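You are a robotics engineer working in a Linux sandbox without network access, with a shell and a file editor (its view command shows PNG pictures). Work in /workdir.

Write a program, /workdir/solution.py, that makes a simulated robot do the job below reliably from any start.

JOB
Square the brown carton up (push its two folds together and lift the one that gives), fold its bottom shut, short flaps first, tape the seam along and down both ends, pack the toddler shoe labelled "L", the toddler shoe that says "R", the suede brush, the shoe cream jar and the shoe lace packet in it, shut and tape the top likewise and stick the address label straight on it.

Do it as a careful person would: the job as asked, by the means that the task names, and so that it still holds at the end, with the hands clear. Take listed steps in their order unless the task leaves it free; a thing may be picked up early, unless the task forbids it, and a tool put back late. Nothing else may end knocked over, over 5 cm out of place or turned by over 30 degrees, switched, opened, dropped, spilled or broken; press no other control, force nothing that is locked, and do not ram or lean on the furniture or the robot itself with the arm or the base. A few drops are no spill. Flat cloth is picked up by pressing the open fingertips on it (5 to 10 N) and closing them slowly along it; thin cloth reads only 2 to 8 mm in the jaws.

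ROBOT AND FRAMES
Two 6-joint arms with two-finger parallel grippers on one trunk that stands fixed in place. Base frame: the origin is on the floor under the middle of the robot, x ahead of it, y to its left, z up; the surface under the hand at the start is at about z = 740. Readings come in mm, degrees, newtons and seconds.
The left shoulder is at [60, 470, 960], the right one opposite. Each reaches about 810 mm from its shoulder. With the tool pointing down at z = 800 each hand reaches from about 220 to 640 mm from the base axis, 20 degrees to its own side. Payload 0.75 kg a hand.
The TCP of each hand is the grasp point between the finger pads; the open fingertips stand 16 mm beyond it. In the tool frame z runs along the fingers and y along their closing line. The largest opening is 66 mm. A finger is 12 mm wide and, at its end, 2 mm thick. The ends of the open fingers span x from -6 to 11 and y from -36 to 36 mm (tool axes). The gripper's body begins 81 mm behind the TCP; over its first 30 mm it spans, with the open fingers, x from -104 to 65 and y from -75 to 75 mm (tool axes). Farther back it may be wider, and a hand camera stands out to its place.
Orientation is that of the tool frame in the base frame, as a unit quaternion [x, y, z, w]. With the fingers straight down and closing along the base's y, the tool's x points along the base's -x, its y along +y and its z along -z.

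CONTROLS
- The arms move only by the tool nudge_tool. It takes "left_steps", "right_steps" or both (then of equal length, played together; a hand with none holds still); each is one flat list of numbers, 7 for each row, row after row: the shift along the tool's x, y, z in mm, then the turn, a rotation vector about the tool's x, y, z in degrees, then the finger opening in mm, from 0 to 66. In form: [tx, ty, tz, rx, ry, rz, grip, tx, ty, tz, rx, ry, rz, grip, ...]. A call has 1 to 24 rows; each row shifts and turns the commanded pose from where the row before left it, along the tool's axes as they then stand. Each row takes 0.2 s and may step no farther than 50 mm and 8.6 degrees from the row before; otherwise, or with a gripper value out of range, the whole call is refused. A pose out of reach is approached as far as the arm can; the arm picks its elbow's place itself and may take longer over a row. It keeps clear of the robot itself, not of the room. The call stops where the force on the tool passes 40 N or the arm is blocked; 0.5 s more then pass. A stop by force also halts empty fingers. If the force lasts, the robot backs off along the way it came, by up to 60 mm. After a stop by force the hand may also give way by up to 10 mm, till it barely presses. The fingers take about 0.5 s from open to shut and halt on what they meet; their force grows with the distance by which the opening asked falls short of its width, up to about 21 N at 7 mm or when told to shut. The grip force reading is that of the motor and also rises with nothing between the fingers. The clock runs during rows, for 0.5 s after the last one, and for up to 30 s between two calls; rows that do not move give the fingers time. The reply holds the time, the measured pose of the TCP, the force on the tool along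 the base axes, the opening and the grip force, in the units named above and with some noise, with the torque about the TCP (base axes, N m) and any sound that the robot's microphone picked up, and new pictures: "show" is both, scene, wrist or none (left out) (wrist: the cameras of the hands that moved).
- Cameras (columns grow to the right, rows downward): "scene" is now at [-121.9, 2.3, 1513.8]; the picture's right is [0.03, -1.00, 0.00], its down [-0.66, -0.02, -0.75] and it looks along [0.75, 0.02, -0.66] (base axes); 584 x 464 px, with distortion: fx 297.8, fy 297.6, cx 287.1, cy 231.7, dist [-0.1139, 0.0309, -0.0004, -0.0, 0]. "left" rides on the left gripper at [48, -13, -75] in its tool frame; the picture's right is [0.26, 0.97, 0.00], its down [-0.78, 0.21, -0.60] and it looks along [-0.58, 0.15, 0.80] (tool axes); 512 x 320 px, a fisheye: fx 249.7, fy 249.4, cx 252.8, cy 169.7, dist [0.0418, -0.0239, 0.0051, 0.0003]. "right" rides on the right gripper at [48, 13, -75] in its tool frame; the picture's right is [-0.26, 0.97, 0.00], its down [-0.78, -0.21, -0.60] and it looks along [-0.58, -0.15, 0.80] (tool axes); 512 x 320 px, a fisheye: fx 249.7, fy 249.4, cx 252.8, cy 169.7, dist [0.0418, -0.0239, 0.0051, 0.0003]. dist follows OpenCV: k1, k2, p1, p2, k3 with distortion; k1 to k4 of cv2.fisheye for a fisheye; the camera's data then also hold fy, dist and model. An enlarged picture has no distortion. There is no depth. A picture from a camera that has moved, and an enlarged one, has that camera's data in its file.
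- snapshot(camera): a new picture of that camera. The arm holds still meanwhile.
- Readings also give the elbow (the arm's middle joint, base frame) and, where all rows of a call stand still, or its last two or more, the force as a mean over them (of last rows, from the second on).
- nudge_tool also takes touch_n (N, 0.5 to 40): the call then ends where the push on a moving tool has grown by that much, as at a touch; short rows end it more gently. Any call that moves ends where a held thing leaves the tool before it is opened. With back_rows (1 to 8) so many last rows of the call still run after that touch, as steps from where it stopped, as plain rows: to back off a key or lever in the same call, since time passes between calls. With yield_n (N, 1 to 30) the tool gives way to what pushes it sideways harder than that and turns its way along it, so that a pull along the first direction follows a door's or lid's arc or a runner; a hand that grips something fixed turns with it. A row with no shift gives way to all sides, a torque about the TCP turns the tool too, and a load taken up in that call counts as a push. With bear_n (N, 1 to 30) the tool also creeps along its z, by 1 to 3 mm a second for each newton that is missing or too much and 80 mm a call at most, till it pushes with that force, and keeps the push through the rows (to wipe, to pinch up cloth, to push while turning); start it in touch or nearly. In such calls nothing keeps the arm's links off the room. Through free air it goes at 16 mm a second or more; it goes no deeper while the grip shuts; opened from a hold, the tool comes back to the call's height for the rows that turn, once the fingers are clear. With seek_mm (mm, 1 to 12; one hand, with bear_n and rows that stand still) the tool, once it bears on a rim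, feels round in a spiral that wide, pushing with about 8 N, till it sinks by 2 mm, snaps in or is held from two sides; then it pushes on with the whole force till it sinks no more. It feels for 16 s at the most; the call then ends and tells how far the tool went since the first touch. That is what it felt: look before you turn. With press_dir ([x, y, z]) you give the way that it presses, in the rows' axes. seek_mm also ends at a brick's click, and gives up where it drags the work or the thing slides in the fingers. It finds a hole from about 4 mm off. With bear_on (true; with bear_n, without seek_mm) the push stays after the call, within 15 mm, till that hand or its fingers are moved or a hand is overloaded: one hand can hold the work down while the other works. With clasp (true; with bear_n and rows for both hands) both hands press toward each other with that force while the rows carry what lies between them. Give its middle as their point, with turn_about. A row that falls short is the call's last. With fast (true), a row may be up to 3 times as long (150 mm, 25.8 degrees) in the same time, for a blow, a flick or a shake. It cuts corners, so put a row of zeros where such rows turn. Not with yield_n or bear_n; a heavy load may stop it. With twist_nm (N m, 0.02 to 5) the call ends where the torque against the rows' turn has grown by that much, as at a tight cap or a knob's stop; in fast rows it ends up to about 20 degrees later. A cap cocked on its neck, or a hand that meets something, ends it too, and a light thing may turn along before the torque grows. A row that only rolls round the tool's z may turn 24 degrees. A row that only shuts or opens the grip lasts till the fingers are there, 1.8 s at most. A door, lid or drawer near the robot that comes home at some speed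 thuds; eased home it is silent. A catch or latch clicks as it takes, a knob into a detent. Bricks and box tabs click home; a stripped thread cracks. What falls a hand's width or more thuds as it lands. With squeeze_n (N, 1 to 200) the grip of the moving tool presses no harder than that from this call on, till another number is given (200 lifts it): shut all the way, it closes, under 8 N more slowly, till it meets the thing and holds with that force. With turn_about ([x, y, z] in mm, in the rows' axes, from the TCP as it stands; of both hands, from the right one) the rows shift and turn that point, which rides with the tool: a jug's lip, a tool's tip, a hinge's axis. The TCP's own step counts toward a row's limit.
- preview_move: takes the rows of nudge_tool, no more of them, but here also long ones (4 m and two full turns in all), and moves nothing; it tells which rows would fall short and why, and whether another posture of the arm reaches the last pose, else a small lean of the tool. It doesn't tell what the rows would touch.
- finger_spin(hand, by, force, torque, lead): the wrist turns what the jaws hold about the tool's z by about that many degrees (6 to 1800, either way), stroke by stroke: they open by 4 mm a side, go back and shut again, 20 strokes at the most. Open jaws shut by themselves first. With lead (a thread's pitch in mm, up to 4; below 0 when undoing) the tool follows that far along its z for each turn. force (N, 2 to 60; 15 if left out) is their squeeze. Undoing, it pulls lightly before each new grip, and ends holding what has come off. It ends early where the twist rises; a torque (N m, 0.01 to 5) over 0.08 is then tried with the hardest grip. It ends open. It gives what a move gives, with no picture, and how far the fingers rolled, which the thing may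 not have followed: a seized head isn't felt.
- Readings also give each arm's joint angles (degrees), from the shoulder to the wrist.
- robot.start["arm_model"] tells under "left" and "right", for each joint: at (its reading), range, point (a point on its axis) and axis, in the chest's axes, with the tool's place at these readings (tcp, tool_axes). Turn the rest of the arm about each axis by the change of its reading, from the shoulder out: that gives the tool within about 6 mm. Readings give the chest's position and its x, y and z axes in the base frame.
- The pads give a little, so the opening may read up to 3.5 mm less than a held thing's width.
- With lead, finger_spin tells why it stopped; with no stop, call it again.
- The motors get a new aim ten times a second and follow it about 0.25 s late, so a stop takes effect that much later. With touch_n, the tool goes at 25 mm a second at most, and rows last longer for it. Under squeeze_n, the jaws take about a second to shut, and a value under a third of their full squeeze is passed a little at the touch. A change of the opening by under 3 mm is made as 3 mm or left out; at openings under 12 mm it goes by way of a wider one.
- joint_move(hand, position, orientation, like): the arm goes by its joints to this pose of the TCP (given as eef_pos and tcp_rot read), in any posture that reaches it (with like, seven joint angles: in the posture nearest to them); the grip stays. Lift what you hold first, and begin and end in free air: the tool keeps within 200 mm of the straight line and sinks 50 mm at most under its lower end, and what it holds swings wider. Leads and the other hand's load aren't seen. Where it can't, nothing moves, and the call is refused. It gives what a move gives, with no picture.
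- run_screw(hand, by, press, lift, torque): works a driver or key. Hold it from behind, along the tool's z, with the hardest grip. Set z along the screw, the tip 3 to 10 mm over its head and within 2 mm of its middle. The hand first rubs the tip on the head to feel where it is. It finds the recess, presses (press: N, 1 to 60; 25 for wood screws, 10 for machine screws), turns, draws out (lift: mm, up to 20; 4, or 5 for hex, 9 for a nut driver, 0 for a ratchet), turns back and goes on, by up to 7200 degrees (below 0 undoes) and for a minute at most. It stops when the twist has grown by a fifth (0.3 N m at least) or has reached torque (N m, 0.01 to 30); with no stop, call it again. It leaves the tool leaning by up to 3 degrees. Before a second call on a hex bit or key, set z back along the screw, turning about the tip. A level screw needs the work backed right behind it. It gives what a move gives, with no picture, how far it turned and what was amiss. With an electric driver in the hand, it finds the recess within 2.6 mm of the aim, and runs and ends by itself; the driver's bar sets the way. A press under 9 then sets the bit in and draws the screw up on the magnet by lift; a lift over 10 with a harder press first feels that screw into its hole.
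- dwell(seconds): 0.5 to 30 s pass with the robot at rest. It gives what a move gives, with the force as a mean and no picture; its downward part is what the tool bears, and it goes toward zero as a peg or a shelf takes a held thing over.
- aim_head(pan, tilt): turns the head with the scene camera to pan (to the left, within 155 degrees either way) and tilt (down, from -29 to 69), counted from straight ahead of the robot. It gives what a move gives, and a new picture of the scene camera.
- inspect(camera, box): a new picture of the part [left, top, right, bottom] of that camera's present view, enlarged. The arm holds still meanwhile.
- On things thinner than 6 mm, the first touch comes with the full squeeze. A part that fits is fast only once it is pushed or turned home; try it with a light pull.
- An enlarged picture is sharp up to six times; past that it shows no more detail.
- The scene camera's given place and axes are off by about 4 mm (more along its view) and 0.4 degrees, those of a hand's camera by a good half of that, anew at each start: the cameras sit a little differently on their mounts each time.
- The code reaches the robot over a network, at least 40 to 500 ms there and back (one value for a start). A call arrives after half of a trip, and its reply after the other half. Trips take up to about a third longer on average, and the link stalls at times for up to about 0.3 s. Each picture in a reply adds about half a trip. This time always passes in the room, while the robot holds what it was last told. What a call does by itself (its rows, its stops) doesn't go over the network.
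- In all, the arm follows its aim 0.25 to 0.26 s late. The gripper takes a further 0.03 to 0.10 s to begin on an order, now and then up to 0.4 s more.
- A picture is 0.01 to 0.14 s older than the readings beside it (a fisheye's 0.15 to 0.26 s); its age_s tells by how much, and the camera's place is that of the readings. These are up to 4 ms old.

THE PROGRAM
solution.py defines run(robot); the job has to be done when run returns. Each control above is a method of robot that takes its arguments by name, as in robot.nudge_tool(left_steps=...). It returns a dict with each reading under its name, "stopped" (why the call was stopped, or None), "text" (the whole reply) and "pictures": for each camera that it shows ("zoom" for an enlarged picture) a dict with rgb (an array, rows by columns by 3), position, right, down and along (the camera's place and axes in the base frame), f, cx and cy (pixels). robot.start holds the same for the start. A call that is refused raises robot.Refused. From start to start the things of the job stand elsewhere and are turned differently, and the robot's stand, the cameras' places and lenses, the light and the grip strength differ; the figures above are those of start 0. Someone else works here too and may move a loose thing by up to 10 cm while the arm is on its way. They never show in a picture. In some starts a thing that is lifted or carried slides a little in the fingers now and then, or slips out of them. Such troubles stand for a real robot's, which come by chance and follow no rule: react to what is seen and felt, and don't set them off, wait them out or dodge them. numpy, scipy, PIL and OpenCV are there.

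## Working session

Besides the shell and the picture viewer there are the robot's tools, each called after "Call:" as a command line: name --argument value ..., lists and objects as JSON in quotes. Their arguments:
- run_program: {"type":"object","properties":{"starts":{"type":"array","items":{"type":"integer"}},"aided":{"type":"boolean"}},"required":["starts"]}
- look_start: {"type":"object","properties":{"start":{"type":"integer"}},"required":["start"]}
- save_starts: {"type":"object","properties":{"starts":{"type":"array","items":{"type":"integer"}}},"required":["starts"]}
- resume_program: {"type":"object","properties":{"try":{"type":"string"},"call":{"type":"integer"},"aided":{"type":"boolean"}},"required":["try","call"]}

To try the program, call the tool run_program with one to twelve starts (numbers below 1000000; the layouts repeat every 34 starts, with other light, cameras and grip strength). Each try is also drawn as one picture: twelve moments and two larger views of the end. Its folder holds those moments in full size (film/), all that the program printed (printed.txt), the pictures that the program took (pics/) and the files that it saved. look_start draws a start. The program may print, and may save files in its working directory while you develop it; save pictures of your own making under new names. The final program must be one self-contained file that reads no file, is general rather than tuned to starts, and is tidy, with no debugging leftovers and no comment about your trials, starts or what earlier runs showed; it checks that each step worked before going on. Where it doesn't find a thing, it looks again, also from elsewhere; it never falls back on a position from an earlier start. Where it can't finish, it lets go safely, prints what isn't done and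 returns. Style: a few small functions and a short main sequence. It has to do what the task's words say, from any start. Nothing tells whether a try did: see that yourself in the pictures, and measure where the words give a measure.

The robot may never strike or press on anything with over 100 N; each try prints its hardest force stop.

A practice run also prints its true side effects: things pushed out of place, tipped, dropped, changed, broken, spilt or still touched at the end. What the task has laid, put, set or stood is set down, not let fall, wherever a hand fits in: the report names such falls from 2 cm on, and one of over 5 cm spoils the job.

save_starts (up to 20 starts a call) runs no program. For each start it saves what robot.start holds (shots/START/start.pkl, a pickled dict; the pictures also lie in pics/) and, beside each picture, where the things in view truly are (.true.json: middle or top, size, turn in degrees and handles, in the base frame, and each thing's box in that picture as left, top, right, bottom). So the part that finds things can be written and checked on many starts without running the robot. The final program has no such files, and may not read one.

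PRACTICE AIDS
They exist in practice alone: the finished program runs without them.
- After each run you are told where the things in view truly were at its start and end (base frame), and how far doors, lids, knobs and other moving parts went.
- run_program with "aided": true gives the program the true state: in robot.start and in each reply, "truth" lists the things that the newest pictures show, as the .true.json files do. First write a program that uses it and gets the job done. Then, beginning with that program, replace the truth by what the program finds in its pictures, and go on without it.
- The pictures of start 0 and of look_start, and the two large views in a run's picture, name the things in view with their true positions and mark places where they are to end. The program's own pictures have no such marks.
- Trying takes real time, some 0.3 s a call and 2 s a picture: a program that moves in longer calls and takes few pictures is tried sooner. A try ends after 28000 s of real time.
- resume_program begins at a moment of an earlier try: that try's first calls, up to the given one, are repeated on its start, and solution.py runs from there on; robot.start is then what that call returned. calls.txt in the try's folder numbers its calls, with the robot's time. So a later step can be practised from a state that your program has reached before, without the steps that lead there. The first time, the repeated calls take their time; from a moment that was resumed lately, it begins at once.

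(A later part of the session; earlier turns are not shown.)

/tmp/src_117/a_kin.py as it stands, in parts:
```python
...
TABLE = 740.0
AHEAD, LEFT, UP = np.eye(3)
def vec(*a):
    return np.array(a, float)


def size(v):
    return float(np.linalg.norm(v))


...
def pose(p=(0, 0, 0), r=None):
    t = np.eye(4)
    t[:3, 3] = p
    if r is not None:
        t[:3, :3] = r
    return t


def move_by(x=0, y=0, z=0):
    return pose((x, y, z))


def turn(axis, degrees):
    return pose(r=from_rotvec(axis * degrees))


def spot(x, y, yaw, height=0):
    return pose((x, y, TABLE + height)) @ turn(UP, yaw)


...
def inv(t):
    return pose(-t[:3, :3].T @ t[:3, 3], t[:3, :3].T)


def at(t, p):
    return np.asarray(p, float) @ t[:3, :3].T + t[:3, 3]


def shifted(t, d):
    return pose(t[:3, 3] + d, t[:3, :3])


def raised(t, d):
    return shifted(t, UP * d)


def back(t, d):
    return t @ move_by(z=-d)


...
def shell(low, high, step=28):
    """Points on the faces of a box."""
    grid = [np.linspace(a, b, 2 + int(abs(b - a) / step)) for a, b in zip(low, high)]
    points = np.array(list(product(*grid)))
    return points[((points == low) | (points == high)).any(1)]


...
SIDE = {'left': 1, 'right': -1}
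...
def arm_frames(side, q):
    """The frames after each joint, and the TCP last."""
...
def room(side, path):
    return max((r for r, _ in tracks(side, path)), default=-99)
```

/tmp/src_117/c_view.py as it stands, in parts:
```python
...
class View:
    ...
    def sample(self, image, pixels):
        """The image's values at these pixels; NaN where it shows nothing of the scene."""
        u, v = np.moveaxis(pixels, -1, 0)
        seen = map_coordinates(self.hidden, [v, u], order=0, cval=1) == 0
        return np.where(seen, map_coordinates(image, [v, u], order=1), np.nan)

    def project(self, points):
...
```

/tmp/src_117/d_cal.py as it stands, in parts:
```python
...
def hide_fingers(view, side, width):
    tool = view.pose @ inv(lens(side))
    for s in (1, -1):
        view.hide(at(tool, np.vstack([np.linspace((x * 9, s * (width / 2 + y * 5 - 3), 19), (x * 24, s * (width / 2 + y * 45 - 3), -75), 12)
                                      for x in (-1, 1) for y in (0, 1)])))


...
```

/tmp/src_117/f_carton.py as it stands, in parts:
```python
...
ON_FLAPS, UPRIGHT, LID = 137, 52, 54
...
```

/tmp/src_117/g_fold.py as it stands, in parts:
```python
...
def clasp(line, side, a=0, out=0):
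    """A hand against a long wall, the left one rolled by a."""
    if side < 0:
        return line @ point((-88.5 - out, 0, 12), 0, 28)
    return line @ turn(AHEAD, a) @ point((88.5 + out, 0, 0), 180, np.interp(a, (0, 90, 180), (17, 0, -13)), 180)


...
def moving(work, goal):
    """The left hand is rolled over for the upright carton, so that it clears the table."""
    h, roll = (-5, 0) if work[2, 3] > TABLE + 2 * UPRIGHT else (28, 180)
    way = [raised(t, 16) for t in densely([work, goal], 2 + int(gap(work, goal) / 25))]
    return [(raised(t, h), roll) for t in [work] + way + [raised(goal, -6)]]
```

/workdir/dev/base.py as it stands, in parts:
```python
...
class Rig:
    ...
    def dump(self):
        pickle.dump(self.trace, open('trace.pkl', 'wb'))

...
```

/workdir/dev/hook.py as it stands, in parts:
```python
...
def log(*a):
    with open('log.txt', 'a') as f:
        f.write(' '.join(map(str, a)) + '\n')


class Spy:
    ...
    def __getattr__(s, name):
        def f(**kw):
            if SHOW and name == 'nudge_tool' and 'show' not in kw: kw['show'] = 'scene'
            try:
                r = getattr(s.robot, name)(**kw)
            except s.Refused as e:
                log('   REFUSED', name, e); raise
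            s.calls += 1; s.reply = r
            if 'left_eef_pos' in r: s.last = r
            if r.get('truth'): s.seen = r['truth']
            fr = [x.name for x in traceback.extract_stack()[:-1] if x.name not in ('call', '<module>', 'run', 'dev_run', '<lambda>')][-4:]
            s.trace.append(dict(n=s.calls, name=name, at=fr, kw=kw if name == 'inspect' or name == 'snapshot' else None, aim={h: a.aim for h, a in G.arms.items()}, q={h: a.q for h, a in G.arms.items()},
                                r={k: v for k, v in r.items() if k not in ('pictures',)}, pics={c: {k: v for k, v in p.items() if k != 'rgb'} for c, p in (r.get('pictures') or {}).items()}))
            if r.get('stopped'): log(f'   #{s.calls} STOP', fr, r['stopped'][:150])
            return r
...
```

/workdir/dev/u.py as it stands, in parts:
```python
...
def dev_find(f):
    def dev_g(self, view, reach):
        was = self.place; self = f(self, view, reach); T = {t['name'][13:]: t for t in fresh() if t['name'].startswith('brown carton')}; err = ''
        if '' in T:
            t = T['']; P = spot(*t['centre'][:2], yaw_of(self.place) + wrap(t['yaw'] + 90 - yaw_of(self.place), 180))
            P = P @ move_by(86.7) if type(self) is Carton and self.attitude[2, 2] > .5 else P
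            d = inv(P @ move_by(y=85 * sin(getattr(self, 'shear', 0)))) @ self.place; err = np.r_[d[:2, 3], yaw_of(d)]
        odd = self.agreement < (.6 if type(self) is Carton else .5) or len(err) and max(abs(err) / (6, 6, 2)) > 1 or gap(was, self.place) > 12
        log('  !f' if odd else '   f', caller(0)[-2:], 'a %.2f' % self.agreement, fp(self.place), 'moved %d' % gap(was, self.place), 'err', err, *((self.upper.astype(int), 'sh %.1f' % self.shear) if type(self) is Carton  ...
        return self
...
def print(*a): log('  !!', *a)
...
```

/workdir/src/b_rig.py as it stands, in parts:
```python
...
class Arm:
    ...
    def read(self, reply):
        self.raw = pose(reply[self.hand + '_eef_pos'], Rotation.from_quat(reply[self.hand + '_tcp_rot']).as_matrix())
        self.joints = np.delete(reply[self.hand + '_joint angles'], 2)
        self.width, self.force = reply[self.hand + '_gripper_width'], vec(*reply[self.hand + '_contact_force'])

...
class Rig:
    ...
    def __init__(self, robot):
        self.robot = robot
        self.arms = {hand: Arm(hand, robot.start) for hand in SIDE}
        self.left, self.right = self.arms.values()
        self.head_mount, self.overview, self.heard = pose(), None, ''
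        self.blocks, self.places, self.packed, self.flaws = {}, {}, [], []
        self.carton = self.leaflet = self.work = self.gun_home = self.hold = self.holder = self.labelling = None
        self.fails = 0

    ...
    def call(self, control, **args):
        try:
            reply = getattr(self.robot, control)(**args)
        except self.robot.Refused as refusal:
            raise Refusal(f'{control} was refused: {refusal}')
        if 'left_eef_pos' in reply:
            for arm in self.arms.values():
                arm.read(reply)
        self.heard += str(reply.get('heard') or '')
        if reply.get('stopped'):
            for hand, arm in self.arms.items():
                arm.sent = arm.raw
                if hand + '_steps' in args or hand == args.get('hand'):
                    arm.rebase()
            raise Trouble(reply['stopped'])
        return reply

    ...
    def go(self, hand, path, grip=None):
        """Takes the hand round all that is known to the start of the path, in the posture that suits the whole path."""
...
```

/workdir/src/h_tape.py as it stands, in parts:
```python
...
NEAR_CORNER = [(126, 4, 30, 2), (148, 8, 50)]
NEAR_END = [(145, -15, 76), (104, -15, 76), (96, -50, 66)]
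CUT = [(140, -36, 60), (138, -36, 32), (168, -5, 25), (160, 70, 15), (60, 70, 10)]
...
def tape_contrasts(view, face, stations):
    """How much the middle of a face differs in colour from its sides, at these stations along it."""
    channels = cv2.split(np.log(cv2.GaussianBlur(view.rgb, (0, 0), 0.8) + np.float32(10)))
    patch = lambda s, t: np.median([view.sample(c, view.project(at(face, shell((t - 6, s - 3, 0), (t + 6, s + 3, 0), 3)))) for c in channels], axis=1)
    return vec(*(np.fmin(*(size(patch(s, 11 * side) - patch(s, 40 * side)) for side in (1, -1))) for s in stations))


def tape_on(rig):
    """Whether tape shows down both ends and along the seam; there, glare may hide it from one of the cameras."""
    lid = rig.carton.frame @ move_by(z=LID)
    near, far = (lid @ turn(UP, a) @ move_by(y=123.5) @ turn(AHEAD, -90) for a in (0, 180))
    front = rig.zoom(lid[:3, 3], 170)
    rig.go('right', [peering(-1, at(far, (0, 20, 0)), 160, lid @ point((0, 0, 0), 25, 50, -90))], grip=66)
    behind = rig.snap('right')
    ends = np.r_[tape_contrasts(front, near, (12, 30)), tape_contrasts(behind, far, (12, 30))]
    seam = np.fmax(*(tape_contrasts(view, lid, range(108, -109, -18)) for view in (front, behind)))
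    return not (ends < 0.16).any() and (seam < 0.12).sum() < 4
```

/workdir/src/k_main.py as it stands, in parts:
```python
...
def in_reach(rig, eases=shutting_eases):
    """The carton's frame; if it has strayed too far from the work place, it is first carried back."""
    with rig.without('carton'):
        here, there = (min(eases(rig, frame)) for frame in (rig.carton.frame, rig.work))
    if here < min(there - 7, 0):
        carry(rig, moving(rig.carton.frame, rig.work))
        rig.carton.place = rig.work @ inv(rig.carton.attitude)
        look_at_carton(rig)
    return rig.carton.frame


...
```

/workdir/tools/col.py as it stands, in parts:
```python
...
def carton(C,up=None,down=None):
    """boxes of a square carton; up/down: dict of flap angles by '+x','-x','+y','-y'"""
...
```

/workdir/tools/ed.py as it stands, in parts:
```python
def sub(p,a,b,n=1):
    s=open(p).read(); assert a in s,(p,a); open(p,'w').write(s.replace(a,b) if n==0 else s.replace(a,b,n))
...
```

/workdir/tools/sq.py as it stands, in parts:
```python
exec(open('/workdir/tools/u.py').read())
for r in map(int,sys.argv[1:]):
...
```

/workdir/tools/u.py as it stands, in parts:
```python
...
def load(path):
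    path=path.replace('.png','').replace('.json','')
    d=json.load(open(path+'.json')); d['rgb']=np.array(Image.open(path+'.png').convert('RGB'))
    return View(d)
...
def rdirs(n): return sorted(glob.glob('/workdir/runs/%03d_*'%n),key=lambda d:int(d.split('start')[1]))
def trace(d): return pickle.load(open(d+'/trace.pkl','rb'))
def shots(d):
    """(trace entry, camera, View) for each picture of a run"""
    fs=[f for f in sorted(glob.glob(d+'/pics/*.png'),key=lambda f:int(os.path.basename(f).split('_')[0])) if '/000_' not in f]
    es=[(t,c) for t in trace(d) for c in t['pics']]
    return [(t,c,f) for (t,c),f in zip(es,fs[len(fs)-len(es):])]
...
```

View /workdir/v/a.png

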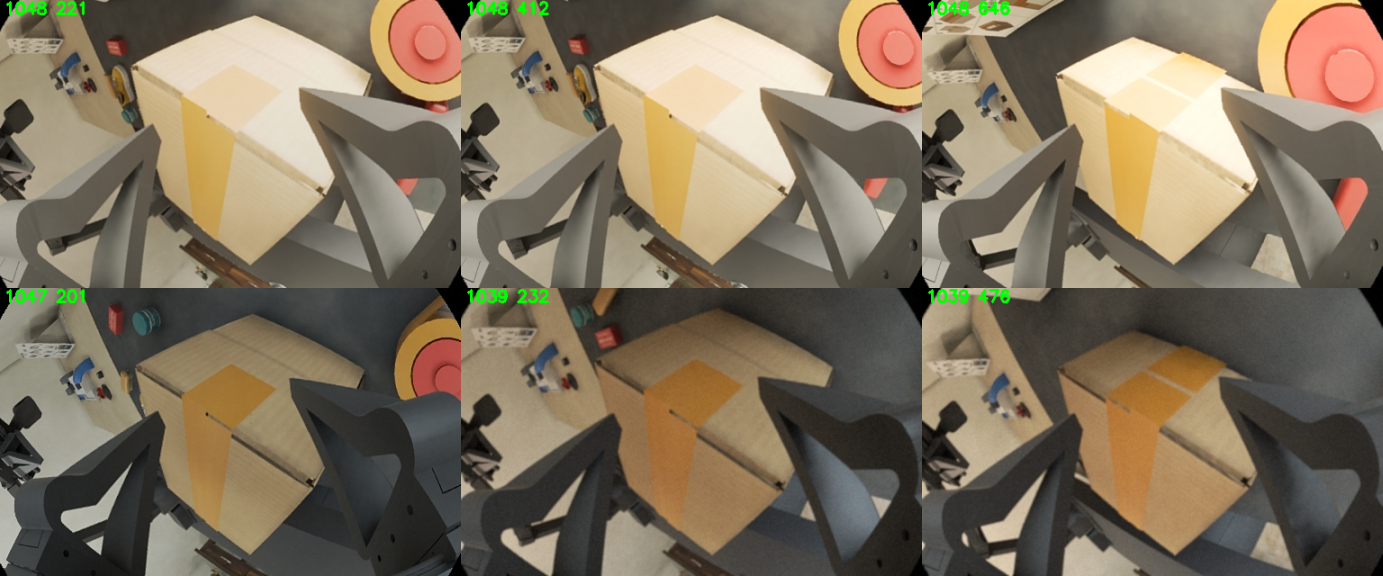

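```bash
cd /workdir && cat > /tmp/tc.py <<'E'
exec(open('/workdir/tools/u.py').read())
import re
def con(view,face,stations,f):
    ch=cv2.split(f(cv2.GaussianBlur(view.rgb,(0,0),0.8).astype(np.float32)))
    patch=lambda s,t: np.median([view.sample(c,view.project(at(face,shell((t-6,s-3,0),(t+6,s+3,0),3)))) for c in ch],axis=1)
    return vec(*(np.fmin(*(size(patch(s,11*side)-patch(s,40*side)) for side in (1,-1))) for s in stations))
F=[lambda c:np.log(c+10),lambda c:np.log(c+10)-0.35*np.log(275-c)]
rows=[]
for run in (101,105,106,107,108,109,110,111,112,113,114,116,117):
  for d in rdirs(run):
    try: S=[(t,c,f) for t,c,f in shots(d) if t.get('tag')=='tape_on']
    except Exception as e: continue
    for (t,c,f),(t2,c2,f2) in zip(S[::2],S[1::2]):
        C=t['carton'][1]; lid=C['place']@C['attitude']@move_by(z=LID)
        near,far=(lid@turn(UP,a)@move_by(y=123.5)@turn(AHEAD,-90) for a in (0,180))
        a=load(f); a.pose=a.given@t['rig'][0]
        b=load(f2); z,s,m,j,w=t2['rig'][1]['right']; b.pose=shifted(arm_frames(-1,j+z)[-1],s)@inv(arm_frames(-1,j)[-1])@b.given@m; hide_fingers(b,-1,w)
        rows.append((run,os.path.basename(d)[9:],t['n'],[np.r_[con(a,near,(12,30),g),con(b,far,(12,30),g)] for g in F],[np.fmax(con(a,lid,range(108,-109,-18),g),con(b,lid,range(108,-109,-18),g)) for g in F],f,f2))
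pickle.dump(rows,open('/tmp/tc.pkl','wb'))
print(len(rows))
for r in rows:
    if np.nanmin(r[3][0])<.3 or np.nanmin(r[4][0])<.15 or np.isnan(r[3][0]).any(): print(*r[:3],*[np.nan_to_num(100*x,nan=-1).round().astype(int) for x in r[3]],'seam',*[np.sort(np.nan_to_num(100*x,nan=99).round().astype(int))[:4] for x in r[4]])
E
python3 /tmp/tc.py
```

```text
104
101 137 203 [55  0 57 61] [59  1 65 69] seam [29 31 34 37] [34 36 40 43]
101 137 263 [59  0 56 59] [63  0 63 67] seam [29 32 35 38] [34 36 42 45]
101 137 339 [57  1 53 58] [61  1 60 65] seam [29 33 36 38] [34 38 41 44]
101 140 225 [54  3 43 46] [58  4 52 53] seam [27 29 34 36] [34 35 39 41]
101 140 285 [51  1 42 46] [55  2 48 52] seam [27 27 34 34] [32 33 38 39]
101 140 360 [53  1 40 43] [57  2 46 49] seam [27 28 35 37] [32 34 39 42]
101 144 190 [ 1  1 65 71] [ 2  1 88 95] seam [32 34 35 36] [42 44 45 46]
101 144 248 [ 1  1 64 70] [ 2  1 90 97] seam [32 35 35 37] [42 45 45 47]
101 144 306 [ 1  0 64 71] [ 1  1 89 97] seam [32 34 34 37] [43 44 45 48]
101 144 555 [25 20 72 70] [28 22 94 90] seam [35 37 40 41] [45 46 50 51]
101 149 187 [45  1 55 65] [48  1 71 82] seam [32 33 34 34] [40 41 41 43]
101 149 261 [55  1 67 69] [59  1 79 81] seam [42 44 45 47] [50 51 52 56]
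109 146 209 [53  0 59 63] [58  0 76 80] seam [30 33 35 36] [39 43 43 46]
109 146 270 [58  2 60 63] [63  2 76 79] seam [27 29 33 35] [36 38 43 44]
109 146 348 [58  2 58 62] [64  2 75 79] seam [28 31 34 35] [37 40 44 44]
109 1003 197 [45  2 50 55] [50  2 73 80] seam [34 37 37 39] [44 47 47 50]
109 1003 270 [45  0 50 55] [51  0 82 90] seam [32 36 37 38] [46 49 50 52]
109 1003 341 [44  1 51 54] [49  1 73 78] seam [33 37 38 38] [43 46 48 48]
109 1019 233 [50  1 51 58] [54  1 60 67] seam [29 29 33 36] [35 36 39 43]
109 1019 310 [51  0 48 52] [55  1 57 60] seam [28 30 32 36] [34 36 39 42]
109 1019 384 [52  1 49 52] [56  1 58 61] seam [27 28 29 31] [33 34 35 37]
109 1021 199 [50  0 39 42] [56  0 69 73] seam [35 36 37 37] [54 55 55 56]
109 1021 276 [54  3 40 40] [60  3 66 69] seam [31 33 34 36] [47 49 51 52]
109 1021 351 [53  2 40 43] [60  3 65 68] seam [31 33 34 36] [47 48 51 52]
109 1056 205 [38  0 65 67] [41  1 87 89] seam [41 43 43 43] [52 52 52 52]
109 1056 281 [41  1 62 64] [44  1 81 83] seam [38 39 40 42] [49 49 51 51]
109 1056 354 [39  1 63 66] [43  1 84 88] seam [38 39 40 43] [50 50 52 53]
111 144 188 [26 23 66 69] [29 25 92 95] seam [32 34 37 37] [42 45 46 48]
111 1019 188 [51  1 54 59] [55  1 61 67] seam [28 29 29 29] [34 34 34 36]
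111 1019 265 [50  1 51 55] [54  1 60 64] seam [28 29 33 35] [34 35 39 42]
111 1019 342 [53  2 50 53] [57  2 60 63] seam [28 30 32 36] [36 37 39 43]
111 1044 196 [51  1 17 23] [57  1 31 44] seam [33 34 35 38] [46 47 48 53]
111 1044 270 [52 51 28 30] [58 56 47 57] seam [31 32 32 33] [43 43 45 46]
111 1056 201 [39  2 64 68] [43  2 82 87] seam [39 40 41 42] [49 50 51 51]
111 1056 278 [42  0 66 66] [46  0 85 86] seam [38 39 40 40] [48 48 49 50]
111 1056 354 [42  1 67 67] [46  1 90 90] seam [38 40 41 42] [50 50 52 53]
114 1003 223 [ 0  0 50 53] [ 1  0 77 83] seam [31 37 38 40] [44 48 49 52]
114 1003 295 [ 1  1 49 54] [ 1  1 73 81] seam [31 38 39 40] [42 49 50 52]
114 1041 221 [ 1  0 39 38] [ 1  1 45 43] seam [49 49 49 50] [55 56 56 56]
117 1048 218 [56 53 11 13] [62 59 24 24] seam [32 33 36 37] [40 44 45 45]
117 1048 283 [54 52  9 13] [60 58 25 26] seam [33 33 36 38] [42 46 46 47]
117 1048 345 [53 52  2 13] [59 58  8 35] seam [32 34 36 38] [45 45 47 50]
117 1048 409 [54 52  6 13] [60 58 19 26] seam [32 34 36 37] [43 44 45 47]
117 1048 643 [63 56 11 13] [70 62 26 35] seam [40 41 41 44] [50 51 54 55]
117 1048 717 [75 68 11 13] [82 74 27 34] seam [37 39 41 41] [49 50 52 54]
```

```bash
cd /workdir/src && cat > /tmp/e5.py <<'E'
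exec(open('/workdir/tools/ed.py').read())
sub('h_tape.py',"""    channels = cv2.split(np.log(cv2.GaussianBlur(view.rgb, (0, 0), 0.8) + np.float32(10)))
""","""    rgb = np.float32(cv2.GaussianBlur(view.rgb, (0, 0), 0.8))
    channels = cv2.split(np.log(rgb + 10) - 0.35 * np.log(275 - rgb))
""")
sub('h_tape.py',"at these stations along it.","at these stations along it; glare and shade are made up for.")
sub('h_tape.py',"(ends < 0.16).any() and (seam < 0.12)","(ends < 0.075).any() and (seam < 0.12)")
sub('h_tape.py',"(104, -15, 76), (96, -50, 66)]","(104, -15, 76, 2), (96, -50, 66, 2)]")
E
python3 /tmp/e5.py; cat g_fold.py
```

```text
# ---------------------------------------------------------------- squaring the carton and standing it up

FOLD_HIGH = 8.5


def both(poses):
    return {hand: poses(side) for hand, side in SIDE.items()}


def on_flat(flat, side, h):
    tip = at(flat, (0, 180 * side - 85, 11 + h))
    return point(tip, bearing(tip - shoulder(side)), 80)


def slide_flat(rig, flat, goal):
    """Draws the flat carton over the table under two fingertips."""
    way = densely([flat, goal], 2 + int(gap(flat, goal) / 30))
    for hand, side in SIDE.items():
        rig.go(hand, [on_flat(flat, side, 70)] + [on_flat(f, side, 0) for f in way], grip=0)
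    unmoved(rig)
    rig.move(**both(lambda s: on_flat(flat, s, 15)))
    rig.settle(*SIDE)
    rig.move(speed=45, rest=1, **{hand: [arm.pushing(on_flat(f, arm.side, 0), -5 * UP) for f in way] for hand, arm in rig.arms.items()})
    rig.move(**both(lambda s: on_flat(goal, s, 90)))


def at_left_fold(flat, a, out=0):
    """The left fingertips against the fold, and then up the wall and leaning back as it is raised by a."""
    share = np.interp(a, (44, 84), (0, 1))
    return flat @ point((-10, 121 + out - 30 * share * cos(a) + 2 * share, 30 * share), -90, 66 - 18 * share, -90)


def at_right_fold(flat, a, out=0):
    """The open right hand with its lower fingertip on the fold, the wall raised by a."""
    tip = (-10, -118 - 170 * cos(a) - 5.5 * sin(a) - out, max(168 * sin(a) - 4, FOLD_HIGH))
    return flat @ point(tip, 90 - 40 * sin(a), 74 - 19 * sin(a), 90 - 40 * sin(a)) @ move_by(y=30)


def on_tube(flat, h=0):
    return flat @ point((0, 20, 177 + h), -60, 64)


def opened(rig, flat, a):
    """Whether the tube is seen to stand open by a; if it has not given, the flat carton is lifted as a whole."""
    tube = Carton(flat, move_by(0, -85 * cos(a), 3.5 + 85 * sin(a)) @ turn(LEFT, -90), flaps(), flaps())
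    tube.shear = a - 90
    seen = tube.find(carton_view(rig, tube), 24)
    return seen.agreement > 0.62 and seen.shear > tube.shear - 10


def meet_fold(rig, flat, high):
    """Pushes the right fingertip against the fold, anew with a better aim till it is that much higher than usual; gives the aim."""
    aim = high
    for _ in range(4):
        rig.move(right=[raised(at_right_fold(flat, 0, out), aim) for out in (24, 18, -7)], speed=25, rest=1)
        miss = (rig.right.tcp - at_right_fold(flat, 0))[2, 3] - high
        if abs(miss) < 0.8:
            break
        aim -= np.clip(0.8 * miss, -1.5, 1.5)
    return aim


def lift_fold(rig, flat, higher):
    """Pushes the two folds together and lifts the right one; the right hand ends on the corner, pressing the tube down.

    The fold only gives if the fingertip meets it between its two layers, so both hands first feel for the table."""
    left, right, inward, flat = rig.left, rig.right, flat[:3, 1], flat @ move_by(y=9)
    angles = [0, 4, 8, 12, 16] + list(range(24, 89, 8)) + [90]
    landing = lambda h: {'left': raised(at_left_fold(flat, 0), h), 'right': raised(at_right_fold(flat, 0, 28), h - FOLD_HIGH)}
    rig.go('left', [landing(80)['left']] + [at_left_fold(flat, a) for a in angles], grip=0)
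    rig.go('right', [landing(90)['right']] + [at_right_fold(flat, a) for a in angles], grip=60)
    unmoved(rig)
    rig.move(**landing(15))
    rig.settle(*SIDE)
    rig.move(speed=35, rest=1, **landing(-3))
    low, high = (np.clip((arm.tcp - arm.aim)[2, 3] - 3.2, -2.5, 2.5) for arm in (left, right))
    rig.move(speed=25, left=landing(low)['left'])
    high = meet_fold(rig, flat, high + higher)
    squeeze = inward * np.interp(angles, (10, 24, 48), (20, 7, 1.5))[:, None]
    stop = [left.pushing(raised(at_left_fold(flat, a), low), -f) for a, f in zip(angles, squeeze)]
    arc = [right.pushing(raised(at_right_fold(flat, a), high * cos(a)), f) for a, f in zip(angles, squeeze)]
    rig.move(left=stop[:7], right=arc[:7], speed=30)
    if not opened(rig, flat, angles[6]):
        rig.move(left=[stop[5], at_left_fold(flat, 0, 3)], right=[arc[5], at_right_fold(flat, 8), at_right_fold(flat, 0, 15)], speed=50)
        raise Trouble('the folds do not give')
    rig.move(left=stop[7:], right=arc[7:], speed=70)
    corner = raised(at_right_fold(flat, 90), -8)
    rig.move(right=[corner, right.pushing(corner, -12 * UP, (0, 30, 16))], speed=30, rest=1)
    rig.move(left=[at_left_fold(flat, 90, 20), raised(at_left_fold(flat, 90, 70), 120)])


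def take_over(rig, flat):
    """The left hand presses the tube down and frees the right one."""
    rig.go('left', [on_tube(flat, 70), on_tube(flat)], grip=0)
    rig.move(left=on_tube(flat, 14))
    rig.settle('left')
    rig.move(left=rig.left.pushing(on_tube(flat), -16 * UP), speed=30, rest=1)
    rig.move(right=[raised(at_right_fold(flat, 90, 12), 10), raised(at_right_fold(flat, 90, 110), 40)], speed=80)


def lying_short(flat, side):
    """The way of a fingertip that folds a short bottom flap of the lying tube."""
    def finger(a):
        tip = on_flap(90 * side, a, np.interp(a, (30, 105), (66, 60)), side * np.interp(a, (15, 85), (-10, 25)), 6)
        return flat @ point(at(LYING, tip), -side * np.interp(a, (0, 105), (80, 56)), np.interp(a, (15, 85), (28, 17)), -30 * side)
    return [shifted(finger(-15), flat[:3, 1] * 40 * side + UP * 50)] + [finger(a) for a in range(-15, 106, 10)]


def fold_lying(rig, flat, hand):
    way = lying_short(flat, SIDE[hand])
    rig.go(hand, way, grip=0)
    rig.move(**{hand: way[1]})
    rig.settle(hand)
    rig.move(speed=55, rest=8, **{hand: way[2:]})
    rig.move(**{hand: [way[8], way[4], way[2], shifted(way[2], flat[:3, 1] * 60 * SIDE[hand] + UP * 140)]})


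PINCH = point((86.75, -20, 95), -90, 65)


def raising(flat, goal):
    """The carton's poses from lying to standing on its top flaps, a little over the goal."""
    way = []
    for s in np.linspace(0, 1, 13):
        tipped = blend(flat, goal, s ** 1.5) @ turn(LEFT, -90 * max(0, 1 - 1.2 * s))
        lowest = at(tipped, shell((-88.5, -123, -ON_FLAPS), (88.5, 123, 0), 999))[:, 2].min()
        way.append(raised(tipped, TABLE + min(200 * s, 20) - lowest))
    return way


def before_flap(flat):
    pinch = flat @ LYING @ PINCH
    return [raised(back(pinch, 72), 70), raised(back(pinch, 72), 5), raised(back(pinch, 58), 5)]


def stand_up(rig, flat, goal):
    """Pinches the upper long flap and stands the tube on its top flaps, bottom up."""
    way = [t @ PINCH for t in raising(flat, goal)]
    rig.park('right')
    rig.go('left', before_flap(flat) + way, grip=40)
    unmoved(rig)
    rig.move(left=before_flap(flat))
    rig.settle('left')
    rig.move(left=way[0])
    rig.settle('left')
    expect(1 < rig.jaws('left', 0) < 8, 'the long flap is not in the fingers')
    rig.move(left=way[1:], speed=100)
    rig.settle('left')
    rig.move(left=raised(goal, -4) @ PINCH, speed=40, rest=2)
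    rig.jaws('left', 30)
    rig.move(left=[back(rig.left.aim, 80), shifted(back(rig.left.aim, 80), vec(0, 150, 30))])


# ---------------------------------------------------------------- shutting the flaps that point up

def on_short(work, side, a):
    """The right fingertip on the far short flap, the left one on the near flap."""
    tip = on_flap(NEAR if side > 0 else FAR, a, np.interp(a, (60, 120), (66, 58)), -40 * side)
    lean = (-60, np.interp(a, (35, 110), (45, 58)), -90) if side > 0 else (-10, np.interp(a, (35, 110), (56, 68)))
    return work @ point(tip, *lean)


def sink_shorts(rig, work, start):
    """Folds both short flaps at once, so that the carton stays put, and well past level, so that they spring back less."""
    angles = np.linspace(start - 18, 124, 14)
    for hand, side in SIDE.items():
        rig.go(hand, [raised(back(on_short(work, side, angles[0]), 30), 20)] + [on_short(work, side, a) for a in angles], grip=0)
    unmoved(rig)
    rig.move(**both(lambda s: on_short(work, s, angles[0])))
    rig.settle(*SIDE)
    rig.move(speed=50, rest=15, **both(lambda s: [on_short(work, s, a) for a in angles]))
    rig.move(speed=90, **both(lambda s: [back(on_short(work, s, 100), 25), back(on_short(work, s, 60), 60)]))
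    rig.move(**both(lambda s: shifted(rig.arms['left' if s > 0 else 'right'].aim, 110 * s * work[:3, 0] + 20 * UP)))


def wedge(work, s, h, lean=0):
    return work @ move_by(-15, s, 47 + h) @ turn(AHEAD, -lean) @ point((0, 0, 0), 180, 75)


def on_long_edge(work, side, a, press=14):
    """A finger's flank on the edge of a long flap."""
    tip = on_flap(90 - 90 * side, a, 86.4, 82 if side < 0 else 45, 2) + UP * (8 - press)
    lean = (25, np.interp(a, (15, 55, 95), (10, 24, 40))) if side < 0 else (190, np.interp(a, (15, 90), (10, 22)), 180)
    return back(work @ point(tip, *lean), -20)


def fold_right_long(rig, work):
    """The left hand's open fingers hold both short flaps down till the right long flap is over them."""
    edge = lambda a, press=14: on_long_edge(work, -1, a, press)
    way = [wedge(work, 90, 150, 30), wedge(work, 10, 60, 14), wedge(work, 0, 15)]
    rig.go('right', [raised(back(edge(0), 90), 50), edge(0, -15)] + [edge(a) for a in range(0, 96, 10)], grip=0)
    rig.go('left', way + [wedge(work, 0, -35)], grip=66)
    unmoved(rig)
    rig.move(left=way)
    rig.settle('left')
    rig.move(left=wedge(work, 0, -34), speed=35)
    rig.move(right=edge(0, -15))
    rig.settle('right')
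    rig.move(right=[edge(a) for a in (0, 5, 10, 15, 22, 30, 38, 45)], speed=35)
    rig.jaws('left', 20)
    rig.move(left=way[::-1] + [shifted(way[0], work[:3, 0] * 200)])
    rig.move(right=[edge(a) for a in range(55, 96, 10)], speed=45, rest=5)
    rig.move(right=[edge(70, -10), edge(50, -30), edge(50, -55)])


def fold_left_long(rig, work):
    """Folds the left long flap down beside the right one; the left hand stays on both."""
    hold = lambda a, h=0: work @ point(on_flap(180, a, 58, 45) + UP * h, 25, 45)
    edge = lambda a, press=14: on_long_edge(work, 1, a, press)
    rig.go('left', [raised(back(edge(0), 90), 50), edge(0, -15)] + [edge(a) for a in range(0, 91, 10)], grip=0)
    rig.go('right', [hold(40, 45), hold(90, -10)], grip=0)
    unmoved(rig)
    rig.move(left=edge(0, -15), right=hold(40, 15))
    rig.settle(*SIDE)
    rig.move(right=[hold(a) for a in range(40, 91, 10)] + [hold(90, -10)], speed=45)
    rig.move(left=[edge(a) for a in (0, 5, 10, 15, 22, 30, 38, 45, 60, 75, 90)], speed=35, rest=1)
    away = back(raised(rig.right.aim, 40), 60)
    rig.move(right=[away, shifted(away, vec(-20, -120, 20))])


def turned(work, goal, a):
    """The line between the two hands, on the way of turning the carton over."""
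    middle = blend(work, pose((*goal[:2, 3], work[2, 3]), goal[:3, :3]), np.interp(a, (20, 140), (0, 1)))
    return raised(middle, np.interp(a, (0, 12, 40, 140, 168, 180), (0, 45, 72, 72, 30, -9)) - 28)


def clasp(line, side, a=0, out=0):
    """A hand against a long wall, the left one rolled by a."""
    if side < 0:
        return line @ point((-88.5 - out, 0, 12), 0, 28)
    return line @ turn(AHEAD, a) @ point((88.5 + out, 0, 0), 180, np.interp(a, (0, 90, 180), (17, 0, -13)), 180)


def carry(rig, way):
    """Clasps the carton between the open left hand and the right fingertips, and takes it along the way: (line, roll)."""
    hands = lambda n, out, h=0: both(lambda s: raised(clasp(way[n][0], s, way[n][1], out), h))
    for hand, side in SIDE.items():
        path = [hands(0, 50, 130)[hand], hands(0, 25)[hand]] + [clasp(line, side, a) for line, a in way]
        rig.go(hand, path, grip=66 * (side > 0))
    unmoved(rig)
    rig.move(**hands(0, 20))
    rig.settle(*SIDE)
    rig.move(speed=25, rest=1, **hands(0, -12))
    rig.move(speed=70, spin=30, **both(lambda s: [clasp(line, s, a, -12) for line, a in way[1:-1]]))
    rig.move(speed=30, rest=1, **hands(-1, -12))
    rig.move(speed=40, **hands(-1, 25, 4))
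    rig.move(**hands(-1, 60, 180))


def turning(work, goal):
    """The left hand rolls the carton over, against the right fingertips as a pivot."""
    way = [(turned(work, goal, a), a) for a in (0, 4, 8, 12, *range(20, 165, 10), 168, 174, 180)]
    return way + [(raised(way[-1][0], -20), 180)]


def moving(work, goal):
    """The left hand is rolled over for the upright carton, so that it clears the table."""
    h, roll = (-5, 0) if work[2, 3] > TABLE + 2 * UPRIGHT else (28, 180)
    way = [raised(t, 16) for t in densely([work, goal], 2 + int(gap(work, goal) / 25))]
    return [(raised(t, h), roll) for t in [work] + way + [raised(goal, -6)]]
```

```bash
cd /workdir && grep -c 'folds do not give' runs/1{09,10,11,12,13,14,17}_*/log.txt | grep -v ':0'; ls -d runs/1{11,13,14,17}_* | wc -l; cat > /tmp/mf.py <<'E'
exec(open('/workdir/tools/u.py').read())
for run in sys.argv[1:]:
  for d in rdirs(int(run)):
    T=trace(d); rg=None; o=[]
    for i,e in enumerate(T):
        if 'rig' in e: rg=e['rig']
        def tcp(e,h):
            z,s,m,j,w=rg[1][h]; r=e['r']; q=np.delete(r[h+'_joint angles'],2); sd=SIDE[h]
            return shifted(arm_frames(sd,q+z)[-1],s)@inv(arm_frames(sd,q)[-1])@pose(r[h+'_eef_pos'],Rotation.from_quat(r[h+'_tcp_rot']).as_matrix())
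        tip=lambda e,h:at(tcp(e,h),(0,-30 if h=='right' else 0,16))
        if 'meet_fold' in e['at'] and 'meet_fold' not in T[i-1]['at']: o.append('| land L%.1f R%.1f:'%(tip(T[i-2],'left')[2]-TABLE,tip(T[i-2],'right')[2]-TABLE))
        if 'meet_fold' in e['at']: o.append('%.1f'%(tip(e,'right')[2]-TABLE))
        if e.get('tag')=='carton_view' and 'opened' in e['at'] or 'opened' in e['at']:
            tr={t['name']:t for t in e['r'].get('truth',[])}; o.append('-> %s'%tr.get('brown carton left wall',{}).get('now'))
    print(os.path.basename(d)[9:],*o)
E
python3 /tmp/mf.py 113 114 117
```

```text
runs/109_start1019/log.txt:2
runs/109_start1044/log.txt:4
runs/114_start1003/log.txt:1
runs/117_start1039/log.txt:1
runs/117_start1045/log.txt:1
25
1003 | land L1.0 R0.9: 10.2 -> 28.7
1021 | land L1.4 R0.0: 10.2 6.9 9.2 8.4 -> 28.7
1025 | land L1.2 R1.1: 9.2 -> 29.6
1027 | land L1.0 R0.2: 9.7 7.9 -> 28.8
1029 | land L0.8 R-0.2: 8.0 -> 29.2
1032 | land L1.0 R-0.6: 6.7 7.9 -> 29.5
1003 | land L1.1 R0.1: 9.6 7.6 7.3 9.6 -> 2.0 | land L0.7 R-0.1: 9.0 -> 29.9
1034 | land L0.2 R0.1: 8.8 -> 29.0
1036 | land L0.8 R0.0: 7.7 -> 29.7
1038 | land L0.8 R0.1: 7.1 9.0 -> 29.6
1039 | land L0.8 R0.1: 7.3 8.4 -> 30.2
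1040 | land L2.0 R0.3: 3.0 7.2 9.4 -> 30.3
1041 | land L1.5 R-0.8: 6.8 7.9 -> 29.6
1042 | land L1.2 R0.2: 7.5 8.9 -> 30.0
1036 | land L0.9 R0.5: 8.1 -> 30.0
1039 | land L0.6 R0.3: 7.2 10.3 8.0 -> 2.0 | land L0.9 R0.3: 10.7 9.0 -> 29.5
1043 | land L0.3 R-0.0: 7.0 7.2 9.6 7.7 -> 29.2
1045 | land L1.8 R-0.6: 9.1 6.8 8.9 8.1 -> 2.0 | land L1.8 R-0.5: 10.0 9.2 -> 29.1
1046 | land L1.4 R0.9: 9.3 -> 29.4
1047 | land L0.8 R2.4: 10.2 -> 29.2
1048 | land L0.7 R-0.8: 6.5 6.6 6.7 -> 28.6
```

```bash
cd /workdir/src && cat > /tmp/e6.py <<'E'
exec(open('/workdir/tools/ed.py').read())
sub('g_fold.py','''def carry(rig, way):''','''def clasping(way, side):
    start = [raised(clasp(way[0][0], side, way[0][1], out), h) for out, h in ((50, 130), (25, 0))]
    return start + [clasp(line, side, a) for line, a in way]


def carry(rig, way):''')
sub('g_fold.py','''        path = [hands(0, 50, 130)[hand], hands(0, 25)[hand]] + [clasp(line, side, a) for line, a in way]
        rig.go(hand, path, grip=66 * (side > 0))
''','''        rig.go(hand, clasping(way, side), grip=66 * (side > 0))
''')
sub('k_main.py','''    if here < min(there - 7, 0):
        carry(rig, moving(rig.carton.frame, rig.work))
''','''    way = moving(rig.carton.frame, rig.work)
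    if here < min(there - 7, 0) and all(room(side, clasping(way, side)) > -12 for side in SIDE.values()):
        carry(rig, way)
''')
sub('k_main.py','it is first carried back.','it is first carried back, if the hands can clasp it.')
sub('b_rig.py',"self.head_mount, self.overview, self.heard = pose(), None, ''","self.head_mount, self.overview = pose(), None")
sub('b_rig.py',"        self.heard += str(reply.get('heard') or '')\n","")
sub('../dev/hook.py',"            s.calls += 1; s.reply = r\n","            s.calls += 1; s.reply = r; G.heard = getattr(G, 'heard', '') + str(r.get('heard') or '')\n")
E
python3 /tmp/e6.py; cd ..; python3 - <<'E'
exec(open('/workdir/tools/u.py').read())
for hgt in (52,137):
  for x,y,a in ((409,-31,57),(395,-22,58),(385,-17,60),(395,-40,62),(375,-40,55),(400,10,66),(350,-10,62),(420,0,62)):
    W=spot(x,y,a,hgt); G=spot(380,-10,62,hgt); way=moving(W,G)
    print(hgt,x,y,a,[[round(room(s,[t])) for t in clasping(way,s)[:4]] for s in (1,-1)])
E
cat src/c_view.py src/d_cal.py
```

```text
52 409 -31 57 [[10, -1, 0, 2], [13, 38, 36, 33]]
52 395 -22 58 [[18, 4, 5, 7], [12, 37, 36, 33]]
52 385 -17 60 [[23, 9, 9, 11], [13, 37, 36, 33]]
52 395 -40 62 [[22, 8, 8, 10], [19, 36, 38, 35]]
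52 375 -40 55 [[17, 3, 4, 6], [10, 31, 37, 36]]
52 400 10 66 [[29, 14, 14, 16], [19, 36, 33, 31]]
52 350 -10 62 [[32, 16, 16, 18], [12, 34, 38, 35]]
52 420 0 62 [[20, 6, 7, 9], [17, 35, 32, 30]]
137 409 -31 57 [[5, 8, 8, 10], [7, 28, 26, 23]]
137 395 -22 58 [[19, 13, 14, 15], [5, 28, 26, 23]]
137 385 -17 60 [[29, 17, 18, 20], [7, 28, 26, 23]]
137 395 -40 62 [[27, 16, 16, 18], [16, 31, 29, 26]]
137 375 -40 55 [[16, 12, 12, 14], [-2, 30, 28, 24]]
137 400 10 66 [[35, 23, 23, 25], [17, 28, 26, 23]]
137 350 -10 62 [[37, 25, 25, 27], [4, 29, 27, 24]]
137 420 0 62 [[22, 15, 15, 17], [13, 27, 24, 22]]


# ---------------------------------------------------------------- pictures

class View:
    """A picture with its camera's model."""

    def __init__(self, picture):
        self.rgb = np.ascontiguousarray(picture['rgb'])
        self.f, self.c = vec(picture['f'], picture.get('fy', picture['f'])), vec(picture['cx'], picture['cy'])
        self.fisheye, self.dist = picture.get('model') == 'fisheye', vec(*picture.get('dist', np.zeros(5)))
        axes = Rotation.from_matrix(np.c_[picture['right'], picture['down'], picture['along']]).as_matrix()
        self.pose = self.given = pose(picture['position'], axes)
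        self.hidden = np.zeros(self.rgb.shape[:2], np.uint8)

    def hide(self, points):
        """Marks what lies behind the hull of these points as not seen."""
        points = points[at(inv(self.pose), points)[:, 2] > 5]
        if len(points) > 2:
            cv2.fillConvexPoly(self.hidden, cv2.convexHull(self.project(points).clip(-9999, 9999).astype(np.int32)), 1)

    def sample(self, image, pixels):
        """The image's values at these pixels; NaN where it shows nothing of the scene."""
        u, v = np.moveaxis(pixels, -1, 0)
        seen = map_coordinates(self.hidden, [v, u], order=0, cval=1) == 0
        return np.where(seen, map_coordinates(image, [v, u], order=1), np.nan)

    def project(self, points):
        p, k = at(inv(self.pose), np.atleast_2d(points)), self.dist
        if self.fisheye:
            r = np.hypot(p[:, 0], p[:, 1]) + 1e-9
            a = np.arctan2(r, p[:, 2])
            xy = p[:, :2] * (a * np.polyval([*k[3::-1], 1], np.minimum(a, 1.5) ** 2) / r)[:, None]
        else:
            x, y = (p[:, :2] / np.maximum(p[:, 2:], 1e-3)).T
            r2 = np.minimum(x * x + y * y, 4)
            g = np.polyval([k[4], k[1], k[0], 1], r2)
            xy = np.c_[x * g + 2 * k[2] * x * y + k[3] * (r2 + 2 * x * x), y * g + k[2] * (r2 + 2 * y * y) + 2 * k[3] * x * y]
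        return xy * self.f + self.c

    def flat(self, image, frame, xs, ys):
        """An image of this view as it falls on the xy plane of frame: rows follow xs and columns ys."""
        gx, gy = np.meshgrid(xs, ys, indexing='ij')
        u, v = self.project(at(frame, np.c_[gx.ravel(), gy.ravel(), np.zeros(gx.size)])).astype(np.float32).T
        return cv2.remap(image, u.reshape(gx.shape), v.reshape(gx.shape), cv2.INTER_LINEAR)

    def colour(self, hues, saturation, value):
        """Where the hue (-60 to 300) lies in that range and saturation and value (0 to 1) are at least those."""
        h, s, v = cv2.split(cv2.cvtColor(cv2.GaussianBlur(self.rgb, (0, 0), 0.7).astype(np.float32) / 255, cv2.COLOR_RGB2HSV))
        h = (h + 60) % 360 - 60
        return ((h >= hues[0]) & (h <= hues[1]) & (s >= saturation) & (v >= value)).astype(np.float32)


def cardness(view, darkest=0.1):
    """How brown each pixel is, on a scale from the picture's own greys to its browns: the light and its glare shift both."""
    r, _, b = cv2.split(cv2.GaussianBlur(view.rgb, (0, 0), 0.7) + np.float32(8))
    warmth = (r - b) / r
    card = np.median(warmth[r - b >= np.percentile(r - b, 92)])
    grey = np.clip(np.percentile(warmth, 30), -0.1, card / 2)
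    brown = np.interp(warmth, grey + (card - grey) * vec(0.25, 0.7), (0, 1))
    return cv2.GaussianBlur(brown * view.colour((16, 60), 0, darkest), (0, 0), 0.8)


def likely_places(view, image, shape, window, yaws, step=4):
    """Poses within the window (x from, to, y from, to) where the image fills the shape's outline and not a ring round it, best first."""
    body = np.vstack(shape)
    level = move_by(z=TABLE + (body[:, 2].min() + body[:, 2].max()) / 2)
    eye = at(inv(level), view.pose[:3, 3]) - (np.mean(window[:2]), np.mean(window[2:]), 0)
    far = np.linalg.norm(body[:, :2], axis=1).max()
    ring = max(3, int(far / 7 / step))
    n = int((far + np.ptp(body[:, 2])) / step) + ring
    xs, ys = (np.arange(low - n * step, high + n * step, step) for low, high in (window[:2], window[2:]))
    plan = view.flat(np.where(view.hidden, 0, image - 0.2).astype(np.float32), level, xs, ys)
    found = []
    for yaw in yaws:
        inside = np.zeros((2 * n + 1, 2 * n + 1), np.float32)
        for part in shape:
            rays = at(inv(level) @ spot(0, 0, yaw), part) - eye
            shadow = eye - rays * eye[2] / rays[:, 2:]
            cv2.fillConvexPoly(inside, cv2.convexHull((16 * (shadow[:, 1::-1] / step + n)).astype(np.int32)), 1, shift=4)
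        round_it = cv2.dilate(inside, None, iterations=ring) - inside
        score = cv2.matchTemplate(plan, inside / inside.sum() - round_it / round_it.sum(), cv2.TM_CCORR)
        for _ in range(4):
            i, j = np.unravel_index(score.argmax(), score.shape)
            found.append((float(score[i, j]), spot(xs[i + n], ys[j + n], yaw)))
            cv2.circle(score, (int(j), int(i)), int(far / step), -1, -1)
    places = []
    for score, t in sorted(found, key=lambda f: -f[0]):
        if all(gap(t, other) > 0.7 * far for _, other in places):
            places.append((score, t))
    return places


def find_edges(view, image, points, outer, reach, least, either=False):
    """Searches from the points toward the outer points and back, within reach mm, for where the image falls off most, or changes either way.

    Gives the pixels found, the directions across the edge, and which of the points have an edge."""
    pixels = view.project(points)
    across = view.project(outer[0]) - pixels
    along = view.project(outer[1]) - pixels
    normal = along[:, ::-1] * (1, -1) / np.linalg.norm(along, axis=1, keepdims=True)
    normal *= np.sign((normal * across).sum(1, keepdims=True))
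    reach = np.maximum(reach * view.f[0] / np.linalg.norm(points - view.pose[:3, 3], axis=1), 1.5)[:, None]
    s = np.arange(-reach.max() - 2, reach.max() + 2.1, 0.5)
    profile = view.sample(image, pixels[:, None] + s[:, None] * normal[:, None])
    s, fall = s[2:-2], np.nan_to_num(profile[:, :-4] - profile[:, 4:])
    fall = abs(fall) if either else fall
    peak = (fall * np.clip(1 - 0.5 * (s / reach) ** 2, 0, None) * (abs(s) <= reach)).argmax(1)
    best = fall[np.arange(len(peak)), peak]
    weight = np.clip(fall - 0.6 * best[:, None], 0, None) * (abs(s - s[peak][:, None]) < 2.2) + 1e-9
    return pixels + normal * ((weight * s).sum(1) / weight.sum(1))[:, None], normal, best > least


def misfit(view, points, edges):
    pixels, normal, found = edges
    return ((view.project(points) - pixels) * normal).sum(1)[found]


def improve(residual, z, noise, rounds=3):
    """Robust least squares from z on, for parameters that are scaled to be about 0 +- 1 beforehand."""
    for _ in range(rounds):
        r = residual(z)
        slope = np.array([(residual(z + 0.01 * d) - r) / 0.01 for d in np.eye(len(z))]).reshape(len(z), -1)
        weighted = slope / (noise ** 2 + 2 * r ** 2)
        z = z - np.linalg.solve(weighted @ slope.T + np.eye(len(z)), weighted @ r + z)
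    return z


# ---------------------------------------------------------------- the flat carton, and what it tells of arms and cameras

def lens(side):
    """The hand camera in the tool frame."""
    return move_by(48, -13 * side, -75) @ turn(UP, 90 - 15 * side) @ turn(AHEAD, -36.7)


def hide_fingers(view, side, width):
    tool = view.pose @ inv(lens(side))
    for s in (1, -1):
        view.hide(at(tool, np.vstack([np.linspace((x * 9, s * (width / 2 + y * 5 - 3), 19), (x * 24, s * (width / 2 + y * 45 - 3), -75), 12)
                                      for x in (-1, 1) for y in (0, 1)])))


def flat_box(flat):
    return box(flat, (-137, -290, 0), (137, 120, 14))


def flat_edges():
    """Points on the upper flaps' edges of the flat carton, the way out at each, and which of them belong to its outline."""
    rows = []
    for s in (1, -1):
        rows += [(s * 136.9, y, s, 0, 1) for y in np.linspace(-280, -60, 12)]
        rows += [(s * x, y, 0, out, outline) for x in np.linspace(60, 120, 5)
                 for y, out, outline in ((-287.1, -1, 1), (117.5, 1, 1), (-52.8, 1, 0), (-47.2, -1, 0))]
    rows += [(129.5, y, 1, 0, 2) for y in np.linspace(-40, 110, 8)] + [(-129.5, y, -1, 0, 2) for y in np.linspace(-40, 110, 8)]
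    x, y, dx, dy, outline = np.transpose(rows)
    return np.c_[x, y, np.interp(y, (-50, 120), (13.7, 7.7))], np.c_[dx, dy, 0 * x], outline


def match_flat(view, flat, reach):
    points, out, outline = flat_edges()
    outer = at(flat, points + out), at(flat, points + np.cross(UP, out))
    clear = at(flat, points)[:, 0] > (215 if view.fisheye else 255)
    if reach > 6:
        pixels, normal, found = find_edges(view, cardness(view, 0.3), at(flat, points), outer, reach, 0.25)
        return pixels, normal, found & clear & (outline > 0)
    pixels, normal, found = find_edges(view, cv2.GaussianBlur(view.rgb[..., 0] / 255, (0, 0), 0.6), at(flat, points), outer, reach, 0.07)
    return pixels, normal, found & clear & (outline < 2)


def calibrate(rig, flat, shots):
    """Fits the joints' zeros, the cameras' mounts and the flat carton's pose to pictures of it: (arm or None, joints, view)."""
    spread = np.r_[np.tile(np.r_[[0.5] * 3, [2.5] * 3, [1.5] * 6, [0.2] * 3], 2), 3, 3, 4, [0.3] * 3, 30, 30, 5]
    mount = lambda x: pose(x[:3], from_rotvec(x[3:]))
    home, points = vec(10, 0, 105, 0, 75, 0), flat_edges()[0]

    def apply(z):
        x = z * spread
        for arm, y in zip(rig.arms.values(), (x[:15], x[15:30])):
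            arm.zero, arm.mount = y[:6], mount(y[9:])
            arm.shift = y[6:9] + (arm_frames(arm.side, home)[-1] - arm_frames(arm.side, home + y[:6])[-1])[:3, 3]
        rig.head_mount = mount(x[30:36])
        for arm, joints, view in shots:
            view.pose = arm.error(joints) @ view.given @ arm.mount if arm else view.given @ rig.head_mount
        return flat @ move_by(*x[36:38]) @ turn(UP, x[38])

    def residual(z):
        placed = at(apply(z), points)
        return np.concatenate([misfit(view, placed, e) for (_, _, view), e in zip(shots, edges)])

    z = np.zeros(len(spread))
    for reach in (45, 25, 12, 5, 3, 2):
        edges = [match_flat(view, apply(z), reach) for _, _, view in shots]
        z = improve(residual, z, reach / 3)
    expect(np.median(abs(residual(z))) < 0.8, 'the pictures of the flat carton do not agree')
    return apply(z)


def peering(side, target, far, hand):
    """The hand, turned as it is, at the place from which its camera sees the target that far off, above the fingers."""
    return shifted(hand, target - at(hand @ lens(side), (0, -0.2 * far, far)))


def looking(side, target, far, az, el, roll):
    return peering(side, target, far, point((0, 0, 0), bearing(target - shoulder(side)) + az * side, el, roll * side))


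class Flat:
    """Where the carton lies while it is flat: its frame is the middle of its front wall."""

    def __init__(self, place, agreement=1):
        self.place, self.agreement = place, agreement

    @property
    def frame(self):
        return self.place @ move_by(0, -85, 10)

    def boxes(self):
        return [flat_box(self.place)]

    solid = boxes

    def find(self, view, reach):
        """The flat carton as the view shows it, within reach of where it was."""
        x, y = self.place[:2, 3]
        outline, window = [prism(oblong(272, 405, 0, -85), 12)], (x - reach, x + reach, y - reach, y + reach)
        agreement, guess = likely_places(view, cardness(view, 0.3), outline, window, range(-39, 46, 3), 5)[0]
        placed, z = lambda z: guess @ move_by(*z[:2] * 20) @ turn(UP, z[2] * 5), np.zeros(3)
        for reach in (12, 8, 5, 3):
            edges = match_flat(view, placed(z), reach)
            z = improve(lambda z: misfit(view, at(placed(z), flat_edges()[0]), edges), z, reach / 3)
        return Flat(placed(z), agreement)


def survey_flat(rig, flat):
    """Looks at the flat carton with all three cameras, from wrist postures that differ widely."""
    shots = [(None, None, rig.zoom(at(flat, (0, -85, 10)), 240))]
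    for hand, side in SIDE.items():
        for az, el, roll in ((0, 88, 0), (-30, 70, 70), (10, 52, 140), (30, 70, -70), (-10, 52, -140)):
            poses = (looking(side, at(flat, (0, y * side - 85, 12)), 240, az, el - lower, roll) for y in (40, 90, 140) for lower in (0, 12, 24))
            for t in list(filter(lambda t: room(side, [t]) > 8 and t[2, 3] > 855, poses))[:1]:
                rig.go(hand, [t])
                shots.append((rig.arms[hand], rig.arms[hand].joints, rig.snap(hand)))
        rig.park(hand)
    return calibrate(rig, flat, shots)
```

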